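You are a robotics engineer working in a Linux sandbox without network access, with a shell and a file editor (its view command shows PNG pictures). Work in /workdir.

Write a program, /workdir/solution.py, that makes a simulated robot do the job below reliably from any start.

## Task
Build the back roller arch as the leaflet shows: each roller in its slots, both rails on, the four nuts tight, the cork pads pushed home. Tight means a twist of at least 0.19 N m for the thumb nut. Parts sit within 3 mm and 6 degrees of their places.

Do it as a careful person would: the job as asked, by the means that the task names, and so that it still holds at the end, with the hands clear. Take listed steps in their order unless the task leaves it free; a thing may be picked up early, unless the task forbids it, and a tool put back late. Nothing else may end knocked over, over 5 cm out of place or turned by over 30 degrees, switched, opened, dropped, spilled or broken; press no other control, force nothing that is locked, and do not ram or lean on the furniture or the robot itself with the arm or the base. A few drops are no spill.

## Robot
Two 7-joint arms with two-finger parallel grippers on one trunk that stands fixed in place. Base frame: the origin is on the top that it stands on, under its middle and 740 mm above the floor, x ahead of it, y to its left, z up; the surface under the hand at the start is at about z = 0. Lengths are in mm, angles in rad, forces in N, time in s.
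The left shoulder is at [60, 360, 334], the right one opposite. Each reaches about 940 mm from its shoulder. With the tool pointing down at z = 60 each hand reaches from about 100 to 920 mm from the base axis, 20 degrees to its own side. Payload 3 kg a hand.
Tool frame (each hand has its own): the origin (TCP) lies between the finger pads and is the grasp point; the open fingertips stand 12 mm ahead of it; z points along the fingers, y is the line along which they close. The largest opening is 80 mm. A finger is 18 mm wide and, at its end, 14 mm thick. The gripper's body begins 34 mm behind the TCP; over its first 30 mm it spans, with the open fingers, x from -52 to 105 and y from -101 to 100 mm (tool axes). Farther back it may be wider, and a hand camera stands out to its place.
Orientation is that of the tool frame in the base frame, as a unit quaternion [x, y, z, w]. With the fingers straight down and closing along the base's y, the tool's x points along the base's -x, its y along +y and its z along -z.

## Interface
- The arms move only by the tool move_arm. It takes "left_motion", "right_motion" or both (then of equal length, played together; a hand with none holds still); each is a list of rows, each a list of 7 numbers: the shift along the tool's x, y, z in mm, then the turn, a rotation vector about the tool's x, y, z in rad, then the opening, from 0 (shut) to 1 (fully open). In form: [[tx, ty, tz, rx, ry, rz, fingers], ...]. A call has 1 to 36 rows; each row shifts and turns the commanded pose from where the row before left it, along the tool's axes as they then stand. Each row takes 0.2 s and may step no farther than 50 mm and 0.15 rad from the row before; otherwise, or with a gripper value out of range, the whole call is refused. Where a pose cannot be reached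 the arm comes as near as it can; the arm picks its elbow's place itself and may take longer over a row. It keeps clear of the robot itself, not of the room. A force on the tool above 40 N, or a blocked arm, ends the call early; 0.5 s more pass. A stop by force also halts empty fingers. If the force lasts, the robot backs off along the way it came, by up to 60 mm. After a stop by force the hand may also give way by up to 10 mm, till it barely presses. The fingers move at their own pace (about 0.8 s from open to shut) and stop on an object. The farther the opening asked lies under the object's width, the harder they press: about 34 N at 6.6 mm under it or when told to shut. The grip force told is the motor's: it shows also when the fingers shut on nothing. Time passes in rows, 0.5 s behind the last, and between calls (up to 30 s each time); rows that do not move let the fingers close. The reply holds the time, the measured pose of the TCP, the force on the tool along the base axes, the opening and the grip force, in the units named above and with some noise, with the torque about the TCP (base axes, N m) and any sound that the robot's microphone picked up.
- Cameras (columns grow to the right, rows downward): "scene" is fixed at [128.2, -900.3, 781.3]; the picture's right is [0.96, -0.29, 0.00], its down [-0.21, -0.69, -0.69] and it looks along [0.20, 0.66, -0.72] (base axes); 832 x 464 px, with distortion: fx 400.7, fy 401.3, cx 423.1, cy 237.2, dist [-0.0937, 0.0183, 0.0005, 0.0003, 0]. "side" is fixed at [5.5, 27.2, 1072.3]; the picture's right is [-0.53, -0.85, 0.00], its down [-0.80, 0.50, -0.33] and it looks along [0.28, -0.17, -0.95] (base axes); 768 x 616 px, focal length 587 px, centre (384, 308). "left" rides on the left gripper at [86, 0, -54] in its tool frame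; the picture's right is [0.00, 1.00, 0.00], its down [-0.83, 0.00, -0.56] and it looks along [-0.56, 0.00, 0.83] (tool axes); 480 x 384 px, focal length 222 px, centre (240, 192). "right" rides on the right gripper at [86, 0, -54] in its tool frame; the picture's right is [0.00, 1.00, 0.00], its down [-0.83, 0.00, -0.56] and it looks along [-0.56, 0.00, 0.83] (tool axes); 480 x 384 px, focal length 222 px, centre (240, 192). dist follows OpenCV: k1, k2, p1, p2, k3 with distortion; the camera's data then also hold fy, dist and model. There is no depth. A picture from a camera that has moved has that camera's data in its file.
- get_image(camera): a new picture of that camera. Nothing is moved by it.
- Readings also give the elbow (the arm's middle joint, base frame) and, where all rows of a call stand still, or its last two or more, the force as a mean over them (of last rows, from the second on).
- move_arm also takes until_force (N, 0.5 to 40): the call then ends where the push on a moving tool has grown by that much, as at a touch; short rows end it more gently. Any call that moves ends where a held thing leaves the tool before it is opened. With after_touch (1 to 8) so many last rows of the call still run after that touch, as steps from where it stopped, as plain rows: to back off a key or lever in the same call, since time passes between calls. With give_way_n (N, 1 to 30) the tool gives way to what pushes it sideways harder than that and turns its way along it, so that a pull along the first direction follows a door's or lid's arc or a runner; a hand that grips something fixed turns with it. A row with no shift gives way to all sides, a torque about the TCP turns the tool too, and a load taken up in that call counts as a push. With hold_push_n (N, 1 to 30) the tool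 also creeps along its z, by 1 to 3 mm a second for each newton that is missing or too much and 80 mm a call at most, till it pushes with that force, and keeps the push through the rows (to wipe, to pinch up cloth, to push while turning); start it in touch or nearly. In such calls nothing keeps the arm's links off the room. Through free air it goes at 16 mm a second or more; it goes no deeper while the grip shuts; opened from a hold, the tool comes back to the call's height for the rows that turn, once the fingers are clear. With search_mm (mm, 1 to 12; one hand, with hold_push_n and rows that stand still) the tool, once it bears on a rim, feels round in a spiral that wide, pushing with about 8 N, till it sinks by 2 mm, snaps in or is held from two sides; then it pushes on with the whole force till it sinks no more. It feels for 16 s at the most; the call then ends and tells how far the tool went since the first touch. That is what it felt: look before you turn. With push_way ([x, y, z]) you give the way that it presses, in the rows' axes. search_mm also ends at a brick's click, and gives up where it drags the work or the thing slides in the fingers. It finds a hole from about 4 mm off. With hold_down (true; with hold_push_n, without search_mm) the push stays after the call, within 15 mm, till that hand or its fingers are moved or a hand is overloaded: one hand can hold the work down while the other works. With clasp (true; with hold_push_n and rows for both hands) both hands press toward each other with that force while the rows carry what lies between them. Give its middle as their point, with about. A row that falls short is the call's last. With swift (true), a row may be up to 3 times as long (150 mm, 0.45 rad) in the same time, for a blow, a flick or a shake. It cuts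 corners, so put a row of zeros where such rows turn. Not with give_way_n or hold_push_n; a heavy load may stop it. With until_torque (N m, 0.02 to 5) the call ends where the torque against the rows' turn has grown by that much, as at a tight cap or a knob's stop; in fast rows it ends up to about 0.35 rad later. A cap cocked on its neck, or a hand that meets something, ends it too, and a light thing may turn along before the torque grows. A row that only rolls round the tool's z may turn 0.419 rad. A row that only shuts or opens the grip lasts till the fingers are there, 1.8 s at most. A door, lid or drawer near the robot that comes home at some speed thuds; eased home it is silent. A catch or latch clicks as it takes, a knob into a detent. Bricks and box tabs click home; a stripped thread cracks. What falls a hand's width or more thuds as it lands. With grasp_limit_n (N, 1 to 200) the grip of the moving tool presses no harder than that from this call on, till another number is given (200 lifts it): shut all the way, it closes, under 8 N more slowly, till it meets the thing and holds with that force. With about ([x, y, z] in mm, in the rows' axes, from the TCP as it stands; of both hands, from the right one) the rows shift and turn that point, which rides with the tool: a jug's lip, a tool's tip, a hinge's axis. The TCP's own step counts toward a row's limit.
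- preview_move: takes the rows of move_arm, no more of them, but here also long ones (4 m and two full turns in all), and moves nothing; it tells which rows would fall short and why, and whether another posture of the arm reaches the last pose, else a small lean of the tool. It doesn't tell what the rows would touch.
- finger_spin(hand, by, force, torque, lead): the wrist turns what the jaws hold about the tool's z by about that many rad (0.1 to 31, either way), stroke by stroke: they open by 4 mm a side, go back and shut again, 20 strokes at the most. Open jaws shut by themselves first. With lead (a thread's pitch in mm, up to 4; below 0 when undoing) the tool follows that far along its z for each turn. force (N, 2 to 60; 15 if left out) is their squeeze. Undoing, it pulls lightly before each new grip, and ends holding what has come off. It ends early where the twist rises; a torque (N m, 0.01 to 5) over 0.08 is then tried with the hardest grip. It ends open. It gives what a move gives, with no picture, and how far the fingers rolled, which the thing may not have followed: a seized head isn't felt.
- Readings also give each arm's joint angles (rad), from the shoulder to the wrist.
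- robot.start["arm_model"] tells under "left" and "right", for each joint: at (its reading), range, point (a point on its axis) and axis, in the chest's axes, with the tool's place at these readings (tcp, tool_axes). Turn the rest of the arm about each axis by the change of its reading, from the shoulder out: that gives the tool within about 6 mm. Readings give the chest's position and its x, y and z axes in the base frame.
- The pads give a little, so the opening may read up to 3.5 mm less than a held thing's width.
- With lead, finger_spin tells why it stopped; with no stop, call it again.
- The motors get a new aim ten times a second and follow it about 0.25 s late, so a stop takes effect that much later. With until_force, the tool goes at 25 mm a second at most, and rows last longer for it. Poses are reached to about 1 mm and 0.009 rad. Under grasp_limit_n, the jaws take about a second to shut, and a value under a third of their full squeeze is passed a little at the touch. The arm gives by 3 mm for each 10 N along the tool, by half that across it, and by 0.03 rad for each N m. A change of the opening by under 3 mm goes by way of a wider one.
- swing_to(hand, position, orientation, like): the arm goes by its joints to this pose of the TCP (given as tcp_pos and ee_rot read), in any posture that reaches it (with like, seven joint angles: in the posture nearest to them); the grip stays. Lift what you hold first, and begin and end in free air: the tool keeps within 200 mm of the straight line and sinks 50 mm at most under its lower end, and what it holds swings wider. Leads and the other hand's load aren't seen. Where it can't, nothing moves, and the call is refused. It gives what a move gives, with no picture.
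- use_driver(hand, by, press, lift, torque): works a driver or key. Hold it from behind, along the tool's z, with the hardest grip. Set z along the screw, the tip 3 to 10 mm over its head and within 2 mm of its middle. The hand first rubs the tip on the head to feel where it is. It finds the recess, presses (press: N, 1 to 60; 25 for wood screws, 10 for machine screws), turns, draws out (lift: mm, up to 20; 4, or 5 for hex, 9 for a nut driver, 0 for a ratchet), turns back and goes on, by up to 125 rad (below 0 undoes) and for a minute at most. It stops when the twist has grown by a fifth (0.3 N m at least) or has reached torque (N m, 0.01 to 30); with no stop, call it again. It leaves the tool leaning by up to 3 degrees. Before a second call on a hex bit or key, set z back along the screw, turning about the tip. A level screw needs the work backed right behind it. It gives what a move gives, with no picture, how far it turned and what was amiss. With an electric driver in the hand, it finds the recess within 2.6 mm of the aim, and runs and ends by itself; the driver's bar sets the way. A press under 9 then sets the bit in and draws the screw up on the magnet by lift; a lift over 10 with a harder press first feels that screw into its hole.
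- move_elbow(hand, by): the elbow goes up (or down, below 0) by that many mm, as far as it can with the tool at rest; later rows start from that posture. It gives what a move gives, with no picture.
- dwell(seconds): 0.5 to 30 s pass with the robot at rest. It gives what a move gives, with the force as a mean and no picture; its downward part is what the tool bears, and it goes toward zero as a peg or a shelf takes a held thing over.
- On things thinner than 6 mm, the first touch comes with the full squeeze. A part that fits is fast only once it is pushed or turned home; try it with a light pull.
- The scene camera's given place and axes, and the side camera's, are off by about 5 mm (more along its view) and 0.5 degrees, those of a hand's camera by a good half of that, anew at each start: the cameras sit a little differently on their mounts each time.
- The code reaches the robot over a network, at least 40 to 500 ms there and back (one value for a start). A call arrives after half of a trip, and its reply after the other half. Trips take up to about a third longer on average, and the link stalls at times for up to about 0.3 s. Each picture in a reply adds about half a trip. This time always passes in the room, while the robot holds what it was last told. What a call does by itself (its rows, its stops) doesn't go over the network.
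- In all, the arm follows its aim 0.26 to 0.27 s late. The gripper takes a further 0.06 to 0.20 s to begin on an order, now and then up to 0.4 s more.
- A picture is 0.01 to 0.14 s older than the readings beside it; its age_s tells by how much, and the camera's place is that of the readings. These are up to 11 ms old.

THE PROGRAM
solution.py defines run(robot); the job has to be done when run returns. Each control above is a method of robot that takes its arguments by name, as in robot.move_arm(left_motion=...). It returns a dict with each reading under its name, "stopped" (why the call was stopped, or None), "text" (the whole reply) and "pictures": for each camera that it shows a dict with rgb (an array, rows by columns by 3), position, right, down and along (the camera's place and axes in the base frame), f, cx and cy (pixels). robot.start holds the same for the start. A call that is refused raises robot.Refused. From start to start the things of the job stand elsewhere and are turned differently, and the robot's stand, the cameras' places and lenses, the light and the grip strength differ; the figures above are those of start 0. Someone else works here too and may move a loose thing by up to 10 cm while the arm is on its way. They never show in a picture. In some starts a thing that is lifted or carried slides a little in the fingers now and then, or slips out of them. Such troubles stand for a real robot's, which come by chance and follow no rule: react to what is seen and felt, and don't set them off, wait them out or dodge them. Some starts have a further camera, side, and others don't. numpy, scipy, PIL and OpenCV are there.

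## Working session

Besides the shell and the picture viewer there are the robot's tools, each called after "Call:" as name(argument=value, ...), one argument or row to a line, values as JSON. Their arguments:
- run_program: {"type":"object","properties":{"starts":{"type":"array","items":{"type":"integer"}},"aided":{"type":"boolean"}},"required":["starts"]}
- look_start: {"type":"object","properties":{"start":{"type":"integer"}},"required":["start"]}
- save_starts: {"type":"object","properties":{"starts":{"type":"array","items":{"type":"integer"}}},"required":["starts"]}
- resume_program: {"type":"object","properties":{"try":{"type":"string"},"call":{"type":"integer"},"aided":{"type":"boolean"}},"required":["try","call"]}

Start 0 reads:
t: 0.0
left_tcp_pos: [583.3, -82.7, 299.8]
left_ee_rot: [0.0, 1.0, 0.0, 0.0]
left_force: [-0.8, -0.2, -0.1]
left_wrist_torque: [-0.01, 0.02, -0.02]
left_finger_gap: 80.0
left_gripper_force: 0.1
left_joint angles: [0.698, 0.452, 0.005, 1.524, -0.003, 1.166, 0.705]
left_elbow: [222.5, 219.5, 581.2]
right_tcp_pos: [444.8, -537.9, 323.2]
right_ee_rot: [0.0, 1.0, 0.0, 0.0]
right_force: [0.2, 0.2, 0.0]
right_wrist_torque: [0.0, -0.01, 0.04]
right_finger_gap: 80.0
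right_gripper_force: 0.0
right_joint angles: [-0.449, -0.363, 0.014, 2.48, 0.005, 1.026, -0.438]
right_elbow: [32.1, -345.7, 659.0]
chest position: [0.1, 0.1, 333.9]
chest axes: [[1.0, 0.0004, 0.0], [-0.0004, 1.0, 0.0], [0.0, 0.0, 1.0]]
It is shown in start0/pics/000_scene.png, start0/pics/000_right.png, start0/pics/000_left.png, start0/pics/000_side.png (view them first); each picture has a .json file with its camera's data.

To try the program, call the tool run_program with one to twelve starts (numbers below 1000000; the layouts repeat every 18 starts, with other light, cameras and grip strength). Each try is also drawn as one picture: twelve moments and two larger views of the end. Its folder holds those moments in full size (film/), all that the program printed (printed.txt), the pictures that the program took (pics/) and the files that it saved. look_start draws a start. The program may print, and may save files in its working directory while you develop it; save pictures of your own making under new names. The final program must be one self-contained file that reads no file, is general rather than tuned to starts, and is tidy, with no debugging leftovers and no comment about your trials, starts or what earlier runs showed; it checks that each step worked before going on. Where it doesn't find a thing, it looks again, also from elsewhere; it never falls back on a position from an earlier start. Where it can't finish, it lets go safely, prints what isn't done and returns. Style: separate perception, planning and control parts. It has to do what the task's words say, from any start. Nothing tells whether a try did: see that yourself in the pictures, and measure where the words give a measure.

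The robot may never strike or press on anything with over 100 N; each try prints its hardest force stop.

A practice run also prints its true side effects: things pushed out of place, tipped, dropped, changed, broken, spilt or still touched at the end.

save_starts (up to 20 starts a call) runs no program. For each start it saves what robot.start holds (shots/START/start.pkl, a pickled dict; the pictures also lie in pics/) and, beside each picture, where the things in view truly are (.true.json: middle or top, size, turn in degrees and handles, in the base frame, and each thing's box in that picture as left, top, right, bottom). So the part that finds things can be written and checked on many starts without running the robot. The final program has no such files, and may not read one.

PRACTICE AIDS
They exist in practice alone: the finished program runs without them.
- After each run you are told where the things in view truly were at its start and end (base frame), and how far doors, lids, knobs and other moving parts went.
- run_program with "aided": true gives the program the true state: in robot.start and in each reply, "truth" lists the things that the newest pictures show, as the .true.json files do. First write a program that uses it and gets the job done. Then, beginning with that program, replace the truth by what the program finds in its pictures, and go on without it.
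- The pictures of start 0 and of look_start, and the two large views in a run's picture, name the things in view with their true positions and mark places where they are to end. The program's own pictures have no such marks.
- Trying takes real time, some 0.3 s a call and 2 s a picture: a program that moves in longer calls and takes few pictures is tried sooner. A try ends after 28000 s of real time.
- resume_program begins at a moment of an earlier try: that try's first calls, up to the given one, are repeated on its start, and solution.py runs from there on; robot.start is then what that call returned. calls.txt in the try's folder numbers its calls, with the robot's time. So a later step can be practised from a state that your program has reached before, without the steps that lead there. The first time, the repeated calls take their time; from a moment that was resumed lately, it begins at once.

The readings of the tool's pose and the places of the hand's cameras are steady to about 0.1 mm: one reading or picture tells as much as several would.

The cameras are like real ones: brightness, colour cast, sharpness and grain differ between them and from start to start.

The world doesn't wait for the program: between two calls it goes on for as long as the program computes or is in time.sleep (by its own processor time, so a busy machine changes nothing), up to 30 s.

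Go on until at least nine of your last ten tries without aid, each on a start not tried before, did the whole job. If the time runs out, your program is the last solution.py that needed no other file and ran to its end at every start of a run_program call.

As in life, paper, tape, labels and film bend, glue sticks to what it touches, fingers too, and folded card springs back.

```bash
cd /workdir; ls -laR . | head -60; nproc; free -g; python3 -c "import cv2, scipy, numpy; print(cv2.__version__, scipy.__version__, numpy.__version__)"; python3 --version
```

```text
.:
total 16
drwxr-xr-x  4 agent agent 4096 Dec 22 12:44 .
drwxr-xr-x 22 root  root  4096 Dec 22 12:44 ..
drwxr-xr-x  2 agent agent 4096 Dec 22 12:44 pics
drwxr-xr-x  3 agent agent 4096 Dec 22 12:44 start0

./pics:
total 8
drwxr-xr-x 2 agent agent 4096 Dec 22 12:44 .
drwxr-xr-x 4 agent agent 4096 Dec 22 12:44 ..

./start0:
total 12
drwxr-xr-x 3 agent agent 4096 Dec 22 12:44 .
drwxr-xr-x 4 agent agent 4096 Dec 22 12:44 ..
drwxr-xr-x 2 agent agent 4096 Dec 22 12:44 pics

./start0/pics:
total 1652
drwxr-xr-x 2 agent agent   4096 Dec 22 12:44 .
drwxr-xr-x 3 agent agent   4096 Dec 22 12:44 ..
-rw-r--r-- 1 agent agent    193 Jan  1  1970 000_left.json
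-rw-r--r-- 1 agent agent 268549 Jan  1  1970 000_left.png
-rw-r--r-- 1 agent agent    188 Jan  1  1970 000_right.json
-rw-r--r-- 1 agent agent 237976 Jan  1  1970 000_right.png
-rw-r--r-- 1 agent agent    274 Jan  1  1970 000_scene.json
-rw-r--r-- 1 agent agent 521435 Jan  1  1970 000_scene.png
-rw-r--r-- 1 agent agent    193 Jan  1  1970 000_side.json
-rw-r--r-- 1 agent agent 627467 Jan  1  1970 000_side.png
2
               total        used        free      shared  buff/cache   available
Mem:               3           0           3           0           0           3
Swap:              0           0           0
4.12.0 1.16.1 2.3.5
Python 3.13.15
```

View /workdir/start0/pics/000_scene.png

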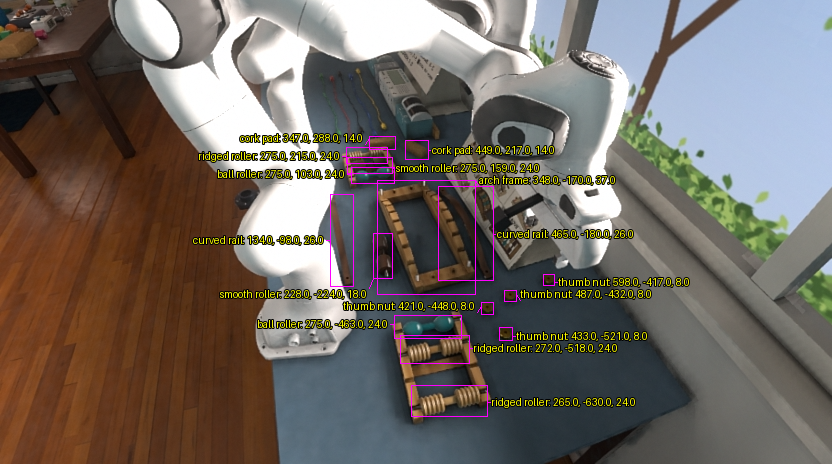

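View /workdir/start0/pics/000_side.png

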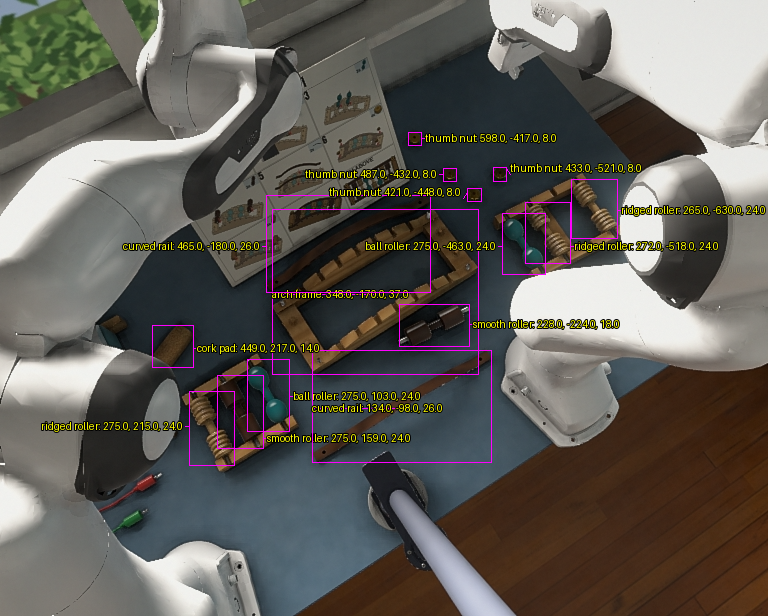

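View /workdir/start0/pics/000_left.png

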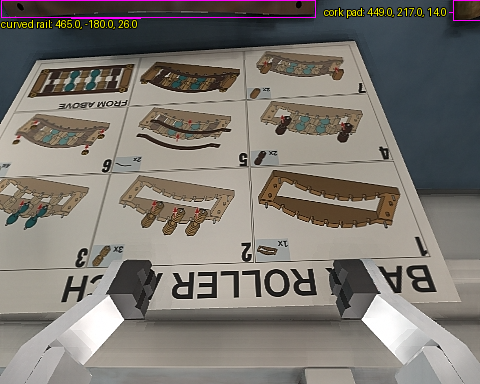

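View /workdir/start0/pics/000_right.png

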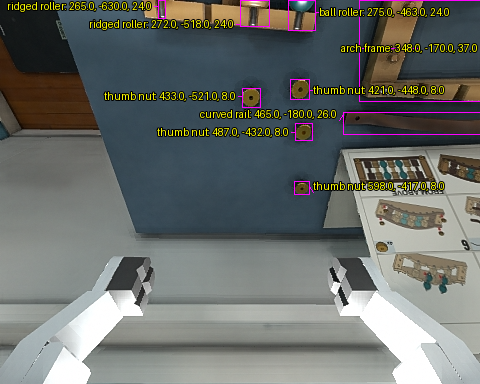

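Call:
save_starts(
  starts=[0,1,2,3,4,5,6,7,8,9,10,11,12,13,14,15,16,17],
)

```text
shots/0: start.pkl, pics/000_scene.true.json, pics/000_right.true.json, pics/000_left.true.json, pics/000_side.true.json
shots/1: start.pkl, pics/000_scene.true.json, pics/000_right.true.json, pics/000_left.true.json, pics/000_side.true.json
shots/2: start.pkl, pics/000_scene.true.json, pics/000_right.true.json, pics/000_left.true.json, pics/000_side.true.json
shots/3: start.pkl, pics/000_scene.true.json, pics/000_right.true.json, pics/000_left.true.json, pics/000_side.true.json
shots/4: start.pkl, pics/000_scene.true.json, pics/000_right.true.json, pics/000_left.true.json, pics/000_side.true.json
shots/5: start.pkl, pics/000_scene.true.json, pics/000_right.true.json, pics/000_left.true.json, pics/000_side.true.json
shots/6: start.pkl, pics/000_scene.true.json, pics/000_right.true.json, pics/000_left.true.json, pics/000_side.true.json
shots/7: start.pkl, pics/000_scene.true.json, pics/000_right.true.json, pics/000_left.true.json, pics/000_side.true.json
shots/8: start.pkl, pics/000_scene.true.json, pics/000_right.true.json, pics/000_left.true.json, pics/000_side.true.json
shots/9: start.pkl, pics/000_scene.true.json, pics/000_right.true.json, pics/000_left.true.json, pics/000_side.true.json
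shots/10: start.pkl, pics/000_scene.true.json, pics/000_right.true.json, pics/000_left.true.json, pics/000_side.true.json
shots/11: start.pkl, pics/000_scene.true.json, pics/000_right.true.json, pics/000_left.true.json, pics/000_side.true.json
shots/12: start.pkl, pics/000_scene.true.json, pics/000_right.true.json, pics/000_left.true.json, pics/000_side.true.json
shots/13: start.pkl, pics/000_scene.true.json, pics/000_right.true.json, pics/000_left.true.json, pics/000_side.true.json
shots/14: start.pkl, pics/000_scene.true.json, pics/000_right.true.json, pics/000_left.true.json, pics/000_side.true.json
shots/15: start.pkl, pics/000_scene.true.json, pics/000_right.true.json, pics/000_left.true.json, pics/000_side.true.json
shots/16: start.pkl, pics/000_scene.true.json, pics/000_right.true.json, pics/000_left.true.json, pics/000_side.true.json
shots/17: start.pkl, pics/000_scene.true.json, pics/000_right.true.json, pics/000_left.true.json, pics/000_side.true.json
```

```bash
cd /workdir; for f in start0/pics/*.json; do echo $f; cat $f; echo; done; ls -R shots | head -40
```

```text
start0/pics/000_left.json
{"position": [496.8, -82.4, 353.4], "right": [-0.0006, 1.0, -0.0002], "down": [0.8271, 0.0006, 0.5621], "along": [0.5621, 0.0002, -0.8271], "f": 222.4, "cx": 240.0, "cy": 192.0, "age_s": 0.034}
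start0/pics/000_right.json
{"position": [358.9, -537.6, 377.0], "right": [-0.0007, 1.0, -0.0], "down": [0.827, 0.0006, 0.5622], "along": [0.5622, 0.0004, -0.827], "f": 222.4, "cx": 240.0, "cy": 192.0, "age_s": 0.03}
start0/pics/000_scene.json
{"position": [128.2, -900.3, 781.3], "right": [0.9569, -0.2905, 0.0], "down": [-0.2093, -0.6896, -0.6933], "along": [0.2014, 0.6634, -0.7207], "f": 400.7, "cx": 423.1, "cy": 237.2, "fy": 401.3, "dist": [-0.0937, 0.0183, 0.0005, 0.0003, 0], "model": "radial", "age_s": 0.044}
start0/pics/000_side.json
{"position": [5.5, 27.2, 1072.3], "right": [-0.5278, -0.8494, 0.0], "down": [-0.8031, 0.499, -0.3257], "along": [0.2766, -0.1719, -0.9455], "f": 586.6, "cx": 384.0, "cy": 308.0, "age_s": 0.052}
shots:
0
1
10
11
12
13
14
15
16
17
2
3
4
5
6
7
8
9

shots/0:
pics
start.pkl

shots/0/pics:
000_left.json
000_left.png
000_left.true.json
000_right.json
000_right.png
000_right.true.json
000_scene.json
000_scene.png
000_scene.true.json
000_side.json
000_side.png
000_side.true.json

shots/1:
pics
```

```bash
cd /workdir; cat shots/0/pics/000_side.true.json; echo; python3 -c "
import pickle
d=pickle.load(open('shots/0/start.pkl','rb'))
for k,v in d.items():
    if k=='pictures':
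        for c,p in v.items(): print(c,{a:(b if a!='rgb' else b.shape) for a,b in p.items()})
    else: print(k,v)
"
```

```text
{"time_s": 0.0, "things": [{"name": "arch frame", "centre": [348.0, -170.0, 37.0], "size": [370.0, 150.0, 75.0], "yaw": -88.0, "tilt": 0, "foot_top_z": [0.0, 75.0], "box": [272, 209, 478, 374]}, {"name": "smooth roller", "centre": [275.0, 159.0, 24.0], "size": [36.0, 148.0, 36.0], "yaw": -90.0, "tilt": 0, "foot_top_z": [6.0, 42.0], "box": [217, 375, 263, 448]}, {"name": "ridged roller", "centre": [275.0, 215.0, 24.0], "size": [36.0, 148.0, 36.0], "yaw": -90.0, "tilt": 0, "foot_top_z": [6.0, 42.0], "box": [189, 391, 234, 465]}, {"name": "ball roller", "centre": [275.0, -463.0, 24.0], "size": [35.0, 148.0, 35.0], "yaw": -94.0, "tilt": 0, "foot_top_z": [6.0, 42.0], "box": [502, 213, 545, 274]}, {"name": "ridged roller", "centre": [272.0, -518.0, 24.0], "size": [36.0, 148.0, 36.0], "yaw": -94.0, "tilt": 0, "foot_top_z": [6.0, 42.0], "box": [525, 202, 570, 263]}, {"name": "ball roller", "centre": [275.0, 103.0, 24.0], "size": [35.0, 148.0, 35.0], "yaw": -90.0, "tilt": 0, "foot_top_z": [6.0, 42.0], "box": [247, 359, 289, 431]}, {"name": "ridged roller", "centre": [265.0, -630.0, 24.0], "size": [36.0, 148.0, 36.0], "yaw": -94.0, "tilt": 0, "foot_top_z": [6.0, 42.0], "box": [571, 179, 617, 238]}, {"name": "smooth roller", "centre": [228.0, -224.0, 18.0], "size": [36.0, 148.0, 36.0], "yaw": 175.0, "tilt": 0, "foot_top_z": [0.0, 36.0], "box": [399, 304, 469, 346]}, {"name": "curved rail", "centre": [134.0, -98.0, 26.0], "size": [370.0, 18.0, 53.0], "yaw": -91.0, "tilt": 0, "foot_top_z": [0.0, 53.0], "box": [312, 350, 491, 462]}, {"name": "cork pad", "centre": [347.0, 288.0, 14.0], "size": [34.0, 92.0, 28.0], "yaw": 86.0, "tilt": 0, "foot_top_z": [0.0, 28.0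]}, {"name": "curved rail", "centre": [465.0, -180.0, 26.0], "size": [370.0, 18.0, 53.0], "yaw": -90.0, "tilt": 0, "foot_top_z": [0.0, 53.0], "box": [266, 195, 430, 292]}, {"name": "cork pad", "centre": [449.0, 217.0, 14.0], "size": [34.0, 92.0, 28.0], "yaw": 26.0, "tilt": 0, "foot_top_z": [0.0, 28.0], "box": [152, 325, 193, 367]}, {"name": "thumb nut", "centre": [421.0, -448.0, 8.0], "size": [26.0, 26.0, 15.0], "yaw": 95.0, "tilt": 0, "foot_top_z": [0.0, 15.0], "box": [467, 188, 481, 201]}, {"name": "thumb nut", "centre": [433.0, -521.0, 8.0], "size": [26.0, 26.0, 15.0], "yaw": 73.0, "tilt": 0, "foot_top_z": [0.0, 15.0], "box": [493, 167, 506, 181]}, {"name": "thumb nut", "centre": [598.0, -417.0, 8.0], "size": [26.0, 26.0, 15.0], "yaw": -152.0, "tilt": 0, "foot_top_z": [0.0, 15.0], "box": [408, 132, 421, 145]}, {"name": "thumb nut", "centre": [487.0, -432.0, 8.0], "size": [26.0, 26.0, 15.0], "yaw": -139.0, "tilt": 0, "foot_top_z": [0.0, 15.0], "box": [443, 168, 456, 181]}]}
stopped None
text t: 0.0
left_tcp_pos: [583.3, -82.7, 299.8]
left_ee_rot: [0.0, 1.0, 0.0, 0.0]
left_force: [-0.8, -0.2, -0.1]
left_wrist_torque: [-0.01, 0.02, -0.02]
left_finger_gap: 80.0
left_gripper_force: 0.1
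left_joint angles: [0.698, 0.452, 0.005, 1.524, -0.003, 1.166, 0.705]
left_elbow: [222.5, 219.5, 581.2]
right_tcp_pos: [444.8, -537.9, 323.2]
right_ee_rot: [0.0, 1.0, 0.0, 0.0]
right_force: [0.2, 0.2, 0.0]
right_wrist_torque: [0.0, -0.01, 0.04]
right_finger_gap: 80.0
right_gripper_force: 0.0
right_joint angles: [-0.449, -0.363, 0.014, 2.48, 0.005, 1.026, -0.438]
right_elbow: [32.1, -345.7, 659.0]
chest position: [0.1, 0.1, 333.9]
chest axes: [[1.0, 0.0004, 0.0], [-0.0004, 1.0, 0.0], [0.0, 0.0, 1.0]]
t 0.0
left_tcp_pos [583.3, -82.7, 299.8]
left_ee_rot [0.0, 1.0, 0.0, 0.0]
left_force [-0.8, -0.2, -0.1]
left_wrist_torque [-0.01, 0.02, -0.02]
left_finger_gap 80.0
left_gripper_force 0.1
left_joint angles [0.698, 0.452, 0.005, 1.524, -0.003, 1.166, 0.705]
left_elbow [222.5, 219.5, 581.2]
right_tcp_pos [444.8, -537.9, 323.2]
right_ee_rot [0.0, 1.0, 0.0, 0.0]
right_force [0.2, 0.2, 0.0]
right_wrist_torque [0.0, -0.01, 0.04]
right_finger_gap 80.0
right_gripper_force 0.0
right_joint angles [-0.449, -0.363, 0.014, 2.48, 0.005, 1.026, -0.438]
right_elbow [32.1, -345.7, 659.0]
chest position [0.1, 0.1, 333.9]
chest axes [[1.0, 0.0004, 0.0], [-0.0004, 1.0, 0.0], [0.0, 0.0, 1.0]]
scene {'position': array([ 128.2, -900.3,  781.3]), 'right': array([ 0.9569, -0.2905,  0.    ]), 'down': array([-0.2093, -0.6896, -0.6933]), 'along': array([ 0.2014,  0.6634, -0.7207]), 'f': 400.7, 'cx': 423.1, 'cy': 237.2, 'fy': 401.3, 'dist': array([-0.0937,  0.0183,  0.0005,  0.0003,  0.    ]), 'model': 'radial', 'age_s': 0.044, 'rgb': (464, 832, 3)}
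right {'position': array([ 358.9, -537.6,  377. ]), 'right': array([-7.e-04,  1.e+00, -0.e+00]), 'down': array([8.270e-01, 6.000e-04, 5.622e-01]), 'along': array([ 5.622e-01,  4.000e-04, -8.270e-01]), 'f': 222.4, 'cx': 240.0, 'cy': 192.0, 'age_s': 0.03, 'rgb': (384, 480, 3)}
left {'position': array([496.8, -82.4, 353.4]), 'right': array([-6.e-04,  1.e+00, -2.e-04]), 'down': array([8.271e-01, 6.000e-04, 5.621e-01]), 'along': array([ 5.621e-01,  2.000e-04, -8.271e-01]), 'f': 222.4, 'cx': 240.0, 'cy': 192.0, 'age_s': 0.034, 'rgb': (384, 480, 3)}
side {'position': array([   5.5,   27.2, 1072.3]), 'right': array([-0.5278, -0.8494,  0.    ]), 'down': array([-0.8031,  0.499 , -0.3257]), 'along': array([ 0.2766, -0.1719, -0.9455]), 'f': 586.6, 'cx': 384.0, 'cy': 308.0, 'age_s': 0.052, 'rgb': (616, 768, 3)}
arm_model {'left': {'at': [0.69778, 0.45204, 0.00593, 1.52402, -0.00279, 1.16553, 0.70459], 'range': [[-2.86234, 2.86234], [-1.72788, 1.72788], [-2.86234, 2.86234], [0.10472, 3.03687], [-2.86234, 2.86234], [-0.57596, 3.12414], [-3.64774, 2.07694]], 'point': [[60.0, 360.0, 0.0], [60.0, 360.0, 0.0], [165.8, 271.3, 284.3], [222.3, 223.3, 248.3], [516.2, -26.1, 172.7], [516.2, -26.1, 172.7], [583.3, -83.1, 65.7]], 'axis': [[0.0, 0.0, -1.0], [0.6425, 0.7663, 0.0], [-0.3347, 0.2806, -0.8996], [0.6466, 0.7628, -0.0026], [-0.7004, 0.595, 0.3942], [0.6475, 0.7621, 0.0], [-0.0001, 0.0001, 1.0]], 'slides': [False, False, False, False, False, False, False], 'tcp': [583.3, -83.1, -34.3], 'tool_axes': [[-1.0, -0.0004, -0.0001], [-0.0004, 1.0, -0.0001], [0.0001, -0.0001, -1.0]]}, 'right': {'at': [-0.44803, -0.36373, 0.01379, 2.47941, 0.00576, 1.02573, -0.43843], 'range': [[-2.86234, 2.86234], [-1.72788, 1.72788], [-2.86234, 2.86234], [0.10472, 3.03687], [-2.86234, 2.86234], [-0.57596, 3.12414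], [-3.64774, 2.07694]], 'point': [[60.0, -360.0, 0.0], [60.0, -360.0, 0.0], [-41.3, -311.3, 295.4], [28.7, -343.7, 324.7], [365.0, -500.7, 196.2], [365.0, -500.7, 196.2], [444.6, -538.1, 89.2]], 'axis': [[0.0, 0.0, 1.0], [0.4332, 0.9013, 0.0], [-0.3206, 0.1541, 0.9346], [0.4216, 0.9068, -0.0049], [0.7743, -0.3628, -0.5184], [0.4243, 0.9055, 0.0], [0.0, 0.0, -1.0]], 'slides': [False, False, False, False, False, False, False], 'tcp': [444.6, -538.1, -10.8], 'tool_axes': [[-1.0, -0.0003, 0.0], [-0.0003, 1.0, 0.0], [0.0, 0.0, -1.0]]}}
```

```bash
cd /workdir; mkdir -p tmp; python3 -c "
import cv2, numpy as np
for g in range(3):
    ims=[cv2.resize(cv2.imread(f'shots/{i}/pics/000_side.png'),(660,530),interpolation=cv2.INTER_AREA) for i in range(g*6,g*6+6)]
    cv2.imwrite(f'tmp/side{g}.png',np.vstack([np.hstack(ims[:3]),np.hstack(ims[3:])]))
im=cv2.imread('shots/0/pics/000_left.png')
cv2.imwrite('tmp/leaf.png',cv2.resize(im[30:310][::-1,::-1],None,fx=3.5,fy=3.5,interpolation=cv2.INTER_CUBIC))
"
```

```text
(no output)
```

View /workdir/tmp/leaf.png

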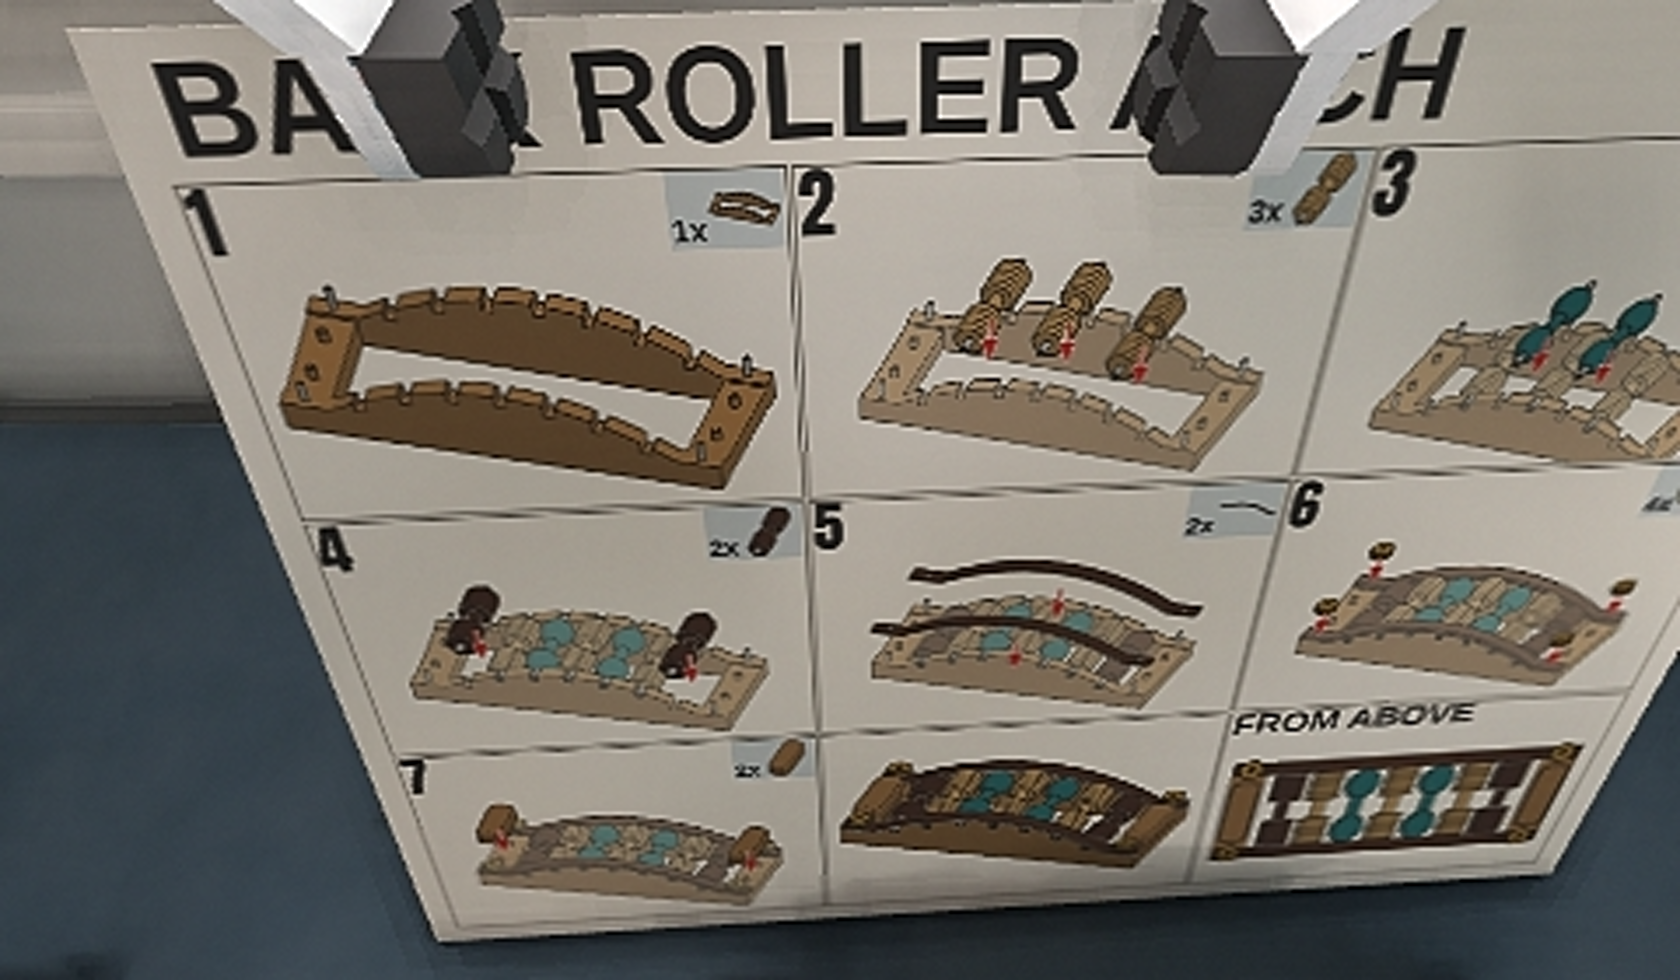

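View /workdir/tmp/side0.png

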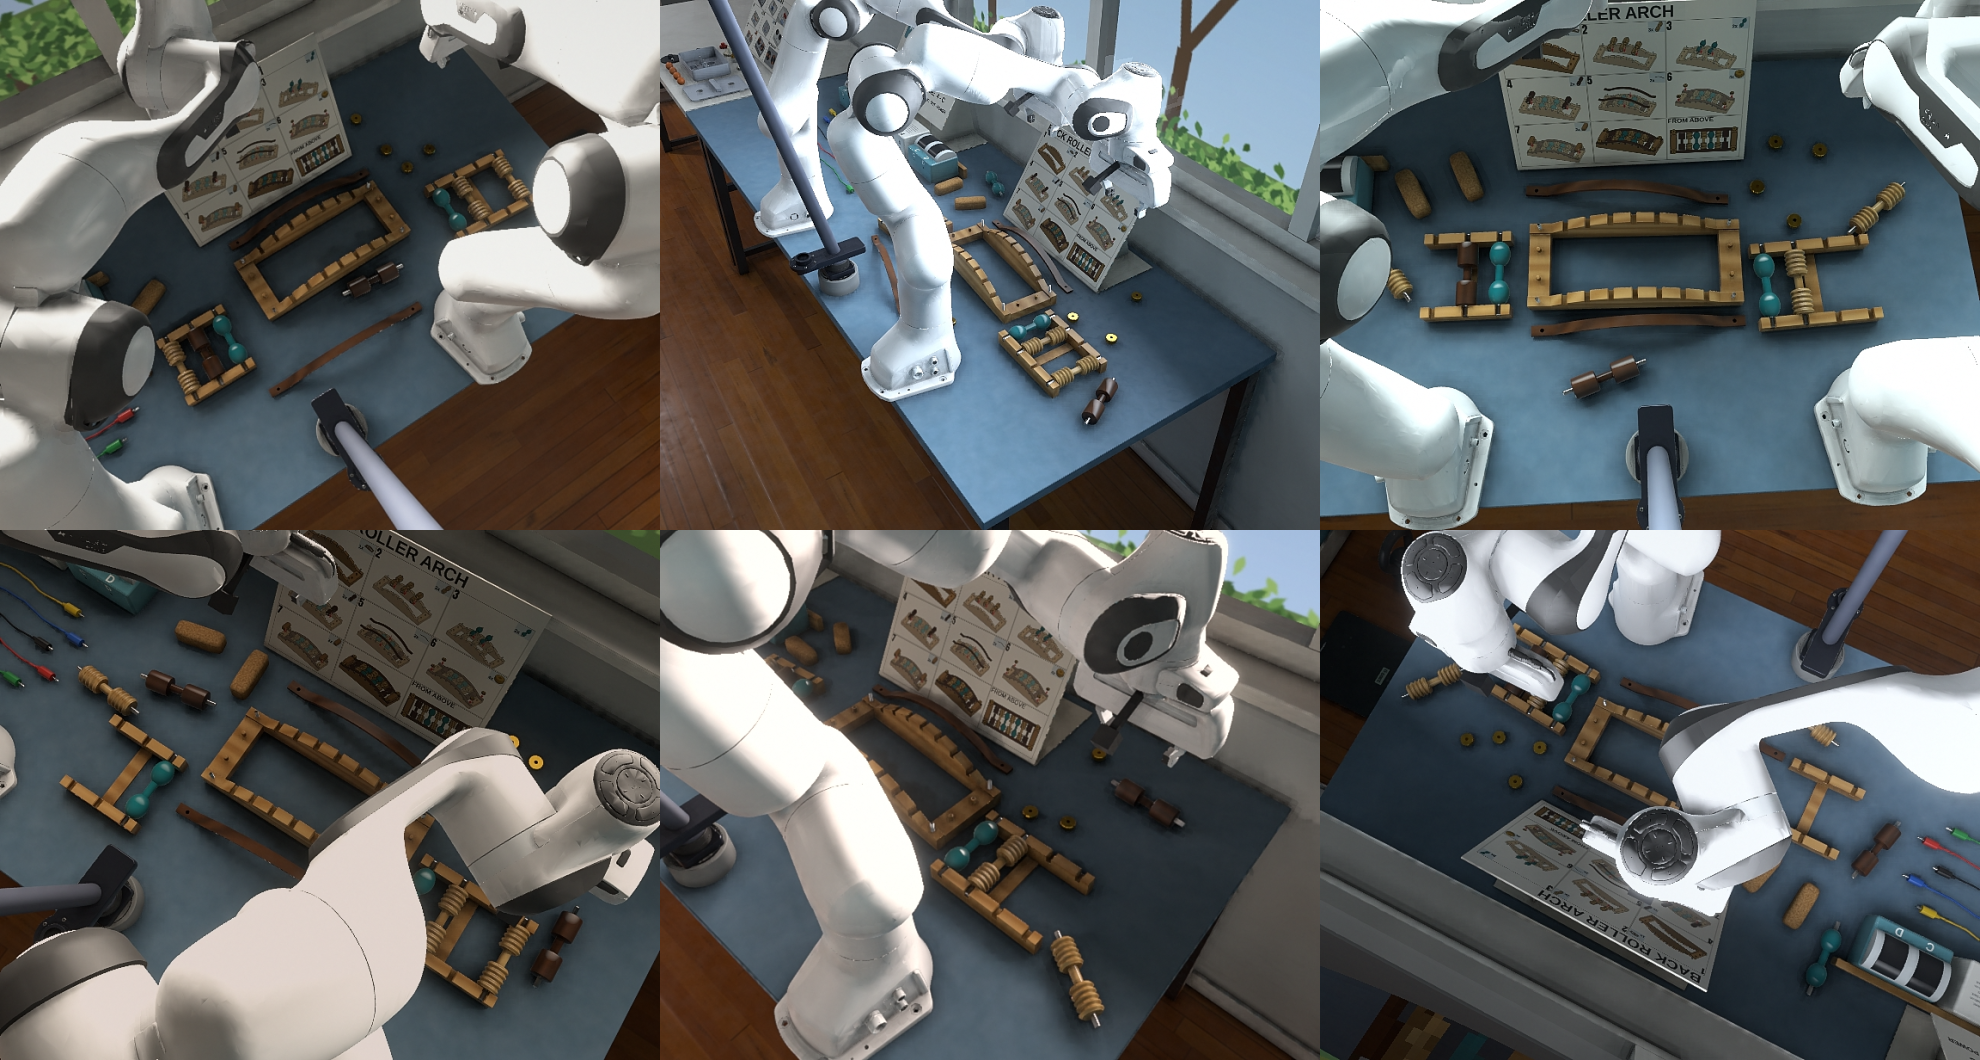

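```bash
cd /workdir; cat > tmp/lay.py <<'E'
import json,glob,numpy as np,cv2,pickle,sys
def truth(i):
    T={}
    for f in glob.glob(f'/workdir/shots/{i}/pics/*.true.json'):
        for t in json.load(open(f))['things']:
            T[(t['name'],tuple(t['centre']))]=t
    return list(T.values())
if __name__=='__main__':
  ims=[]
  col={'arch frame':(60,140,200),'smooth roller':(40,40,140),'ridged roller':(120,200,240),'ball roller':(160,160,0),'curved rail':(20,60,100),'cork pad':(0,120,255),'thumb nut':(0,200,200)}
  for i in range(18):
    im=np.full((260,440,3),255,np.uint8)
    def P(x,y): return (int(180-y*0.3),int(240-x*0.3))
    d=pickle.load(open(f'shots/{i}/start.pkl','rb'))
    T=truth(i)
    for t in T:
        c=np.array(t['centre'][:2]);a=np.radians(t['yaw']);s=t['size']
        u=np.array([np.cos(a),np.sin(a)]);v=np.array([-u[1],u[0]])
        pts=[P(*(c+u*s[0]/2*p+v*s[1]/2*q)) for p,q in[(1,1),(1,-1),(-1,-1),(-1,1)]]
        cv2.fillPoly(im,[np.array(pts)],col.get(t['name'],(0,0,0)))
        if t['tilt']!=0 or t['name'] not in col: print(i,t)
    for y in(360,-360): cv2.circle(im,P(60,y),25,(0,0,0))
    cv2.circle(im,P(0,0),12,(0,0,0))
    cv2.putText(im,str(i),(5,20),0,0.7,(0,0,0),2); cv2.rectangle(im,(0,0),(439,259),(0,0,0))
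    ims.append(im)
    fr=[t for t in T if t['name']=='arch frame'][0]
    print(i,len(T),fr['centre'],fr['yaw'],fr['size'],[(t['centre'][:2],t['yaw']) for t in T if t['name']=='curved rail'],d['left_tcp_pos'],d['right_tcp_pos'],list(d['pictures']),d['pictures']['scene']['position'])
  cv2.imwrite('tmp/lay.png',np.vstack([np.hstack(ims[k*4:k*4+4]+[ims[0]*0]*(4-len(ims[k*4:k*4+4]))) for k in range(5)]))
E
python3 tmp/lay.py
```

```text
0 16 [348.0, -170.0, 37.0] -88.0 [370.0, 150.0, 75.0] [([134.0, -98.0], -91.0), ([465.0, -180.0], -90.0)] [583.3, -82.7, 299.8] [444.8, -537.9, 323.2] ['scene', 'right', 'left', 'side'] [ 128.2 -900.3  781.3]
1 {'name': 'ball roller', 'centre': [590.0, 173.0, 17.0], 'size': [35.0, 148.0, 35.0], 'yaw': -16.0, 'tilt': 10, 'foot_top_z': [-3.0, 38.0], 'box': [361, 112, 438, 146]}
1 16 [350.0, -178.0, 37.0] -93.0 [370.0, 150.0, 75.0] [([119.0, -40.0], 76.0), ([478.0, -166.0], -93.0)] [551.5, -96.6, 338.1] [455.0, -512.8, 366.3] ['scene', 'right', 'left', 'side'] [  173.5 -1042.1   753.1]
2 16 [326.0, 21.0, 37.0] -92.0 [370.0, 150.0, 75.0] [([218.0, 20.0], -90.0), ([462.0, 30.0], -96.0)] [602.8, 138.4, 321.5] [443.4, -358.3, 337.5] ['scene', 'right', 'left', 'side'] [ -16.9 -742.5  746.7]
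3 16 [326.0, -182.0, 37.0] -89.0 [370.0, 150.0, 75.0] [([198.0, -176.0], -86.0), ([471.0, -205.0], -93.0)] [485.0, -4.6, 304.4] [356.5, -493.0, 281.7] ['scene', 'right', 'left', 'side'] [-198.5  383.7  784.6]
4 16 [351.0, -95.0, 37.0] -94.0 [370.0, 150.0, 75.0] [([214.0, -67.0], -86.0), ([480.0, -66.0], -91.0)] [622.4, -15.5, 321.2] [436.1, -497.0, 267.8] ['scene', 'right', 'left', 'side'] [ 626.3  856.7 1049.1]
5 {'name': 'ball roller', 'centre': [547.0, 251.0, 17.0], 'size': [35.0, 148.0, 35.0], 'yaw': -90.0, 'tilt': 10, 'foot_top_z': [-3.0, 38.0], 'box': [426, 51, 480, 145]}
5 16 [355.0, -179.0, 37.0] -91.0 [370.0, 150.0, 75.0] [([221.0, -158.0], -90.0), ([489.0, -176.0], -91.0)] [550.6, -100.7, 351.3] [397.5, -428.8, 340.8] ['scene', 'right', 'left', 'side'] [-181.6 -799.1  830.1]
6 {'name': 'ball roller', 'centre': [56.0, -129.0, 17.0], 'size': [35.0, 148.0, 35.0], 'yaw': 2.0, 'tilt': 10, 'foot_top_z': [-3.0, 38.0]}
6 16 [326.0, -287.0, 37.0] -89.0 [370.0, 150.0, 75.0] [([195.0, -276.0], -82.0), ([432.0, -315.0], -91.0)] [551.9, -93.6, 303.2] [458.5, -491.0, 323.1] ['scene', 'right', 'left', 'side'] [ -169.7 -1021.7   720.9]
7 16 [350.0, -174.0, 37.0] -89.0 [370.0, 150.0, 75.0] [([213.0, -173.0], -90.0), ([465.0, -180.0], -90.0)] [485.0, -13.3, 334.7] [380.6, -503.0, 287.7] ['scene', 'right', 'left', 'side'] [   25.5 -1043.    770. ]
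8 {'name': 'ball roller', 'centre': [119.0, -154.0, 17.0], 'size': [35.0, 148.0, 35.0], 'yaw': 9.0, 'tilt': 10, 'foot_top_z': [-3.0, 38.0]}
8 16 [350.0, -179.0, 37.0] -88.0 [370.0, 150.0, 75.0] [([231.0, -191.0], -88.0), ([465.0, -180.0], -90.0)] [542.7, -105.3, 286.5] [423.9, -522.1, 366.3] ['scene', 'right', 'left', 'side'] [ -75.1 -793.   897.4]
9 16 [364.0, -160.0, 37.0] -90.0 [370.0, 150.0, 75.0] [([184.0, -245.0], -90.0), ([473.0, -180.0], -89.0)] [484.9, -11.4, 359.6] [343.5, -404.1, 355.8] ['scene', 'right', 'left', 'side'] [ 526.2 -840.7  973. ]
10 {'name': 'ball roller', 'centre': [145.0, 26.0, 17.0], 'size': [35.0, 148.0, 35.0], 'yaw': 177.0, 'tilt': 10, 'foot_top_z': [-3.0, 38.0]}
10 16 [328.0, -157.0, 37.0] -90.0 [370.0, 150.0, 75.0] [([220.0, -180.0], -89.0), ([473.0, -182.0], -90.0)] [554.5, -79.9, 256.9] [449.1, -513.5, 338.1] ['scene', 'right', 'left', 'side'] [ -17.3 -892.   817.8]
11 16 [356.0, -357.0, 37.0] -90.0 [370.0, 150.0, 75.0] [([189.0, -342.0], -85.0), ([457.0, -430.0], -90.0)] [553.8, -107.2, 273.6] [68.8, -779.8, 366.2] ['scene', 'right', 'left', 'side'] [  330.4 -1097.1   898.2]
12 16 [357.0, -171.0, 37.0] -89.0 [370.0, 150.0, 75.0] [([238.0, -169.0], -87.0), ([484.0, -188.0], -89.0)] [484.9, -9.7, 264.1] [431.8, -447.1, 366.2] ['scene', 'right', 'left', 'side'] [  506.6 -1021.    740.6]
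13 16 [325.0, -108.0, 37.0] -91.0 [370.0, 150.0, 75.0] [([148.0, -31.0], -97.0), ([451.0, -153.0], -91.0)] [551.7, -95.2, 318.2] [345.7, -385.3, 359.2] ['scene', 'right', 'left', 'side'] [ -82.3 -860.8  761. ]
14 16 [310.0, -180.0, 37.0] -79.0 [370.0, 150.0, 75.0] [([140.0, -137.0], -85.0), ([451.0, -146.0], -88.0)] [549.1, -109.1, 265.7] [347.3, -455.5, 321.5] ['scene', 'right', 'left', 'side'] [-141.   225.5  929. ]
15 16 [348.0, -285.0, 37.0] -89.0 [370.0, 150.0, 75.0] [([191.0, -301.0], -98.0), ([462.0, -294.0], -88.0)] [555.8, -67.0, 289.7] [412.7, -556.1, 305.2] ['scene', 'right', 'left', 'side'] [  -38.1 -1041.7   802.3]
16 16 [331.0, -184.0, 37.0] -88.0 [370.0, 150.0, 75.0] [([214.0, -181.0], -92.0), ([454.0, -200.0], -88.0)] [606.2, -18.6, 335.9] [446.9, -481.7, 291.5] ['scene', 'right', 'left', 'side'] [ -298.9 -1176.3   819.9]
17 {'name': 'ball roller', 'centre': [114.0, -116.0, 17.0], 'size': [35.0, 148.0, 35.0], 'yaw': 171.0, 'tilt': 10, 'foot_top_z': [-3.0, 38.0]}
17 16 [337.0, -180.0, 37.0] -85.0 [370.0, 150.0, 75.0] [([203.0, -210.0], -90.0), ([477.0, -180.0], -90.0)] [564.8, -8.9, 284.3] [423.4, -488.7, 355.3] ['scene', 'right', 'left', 'side'] [ -573.2 -1322.6  1214.8]
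```

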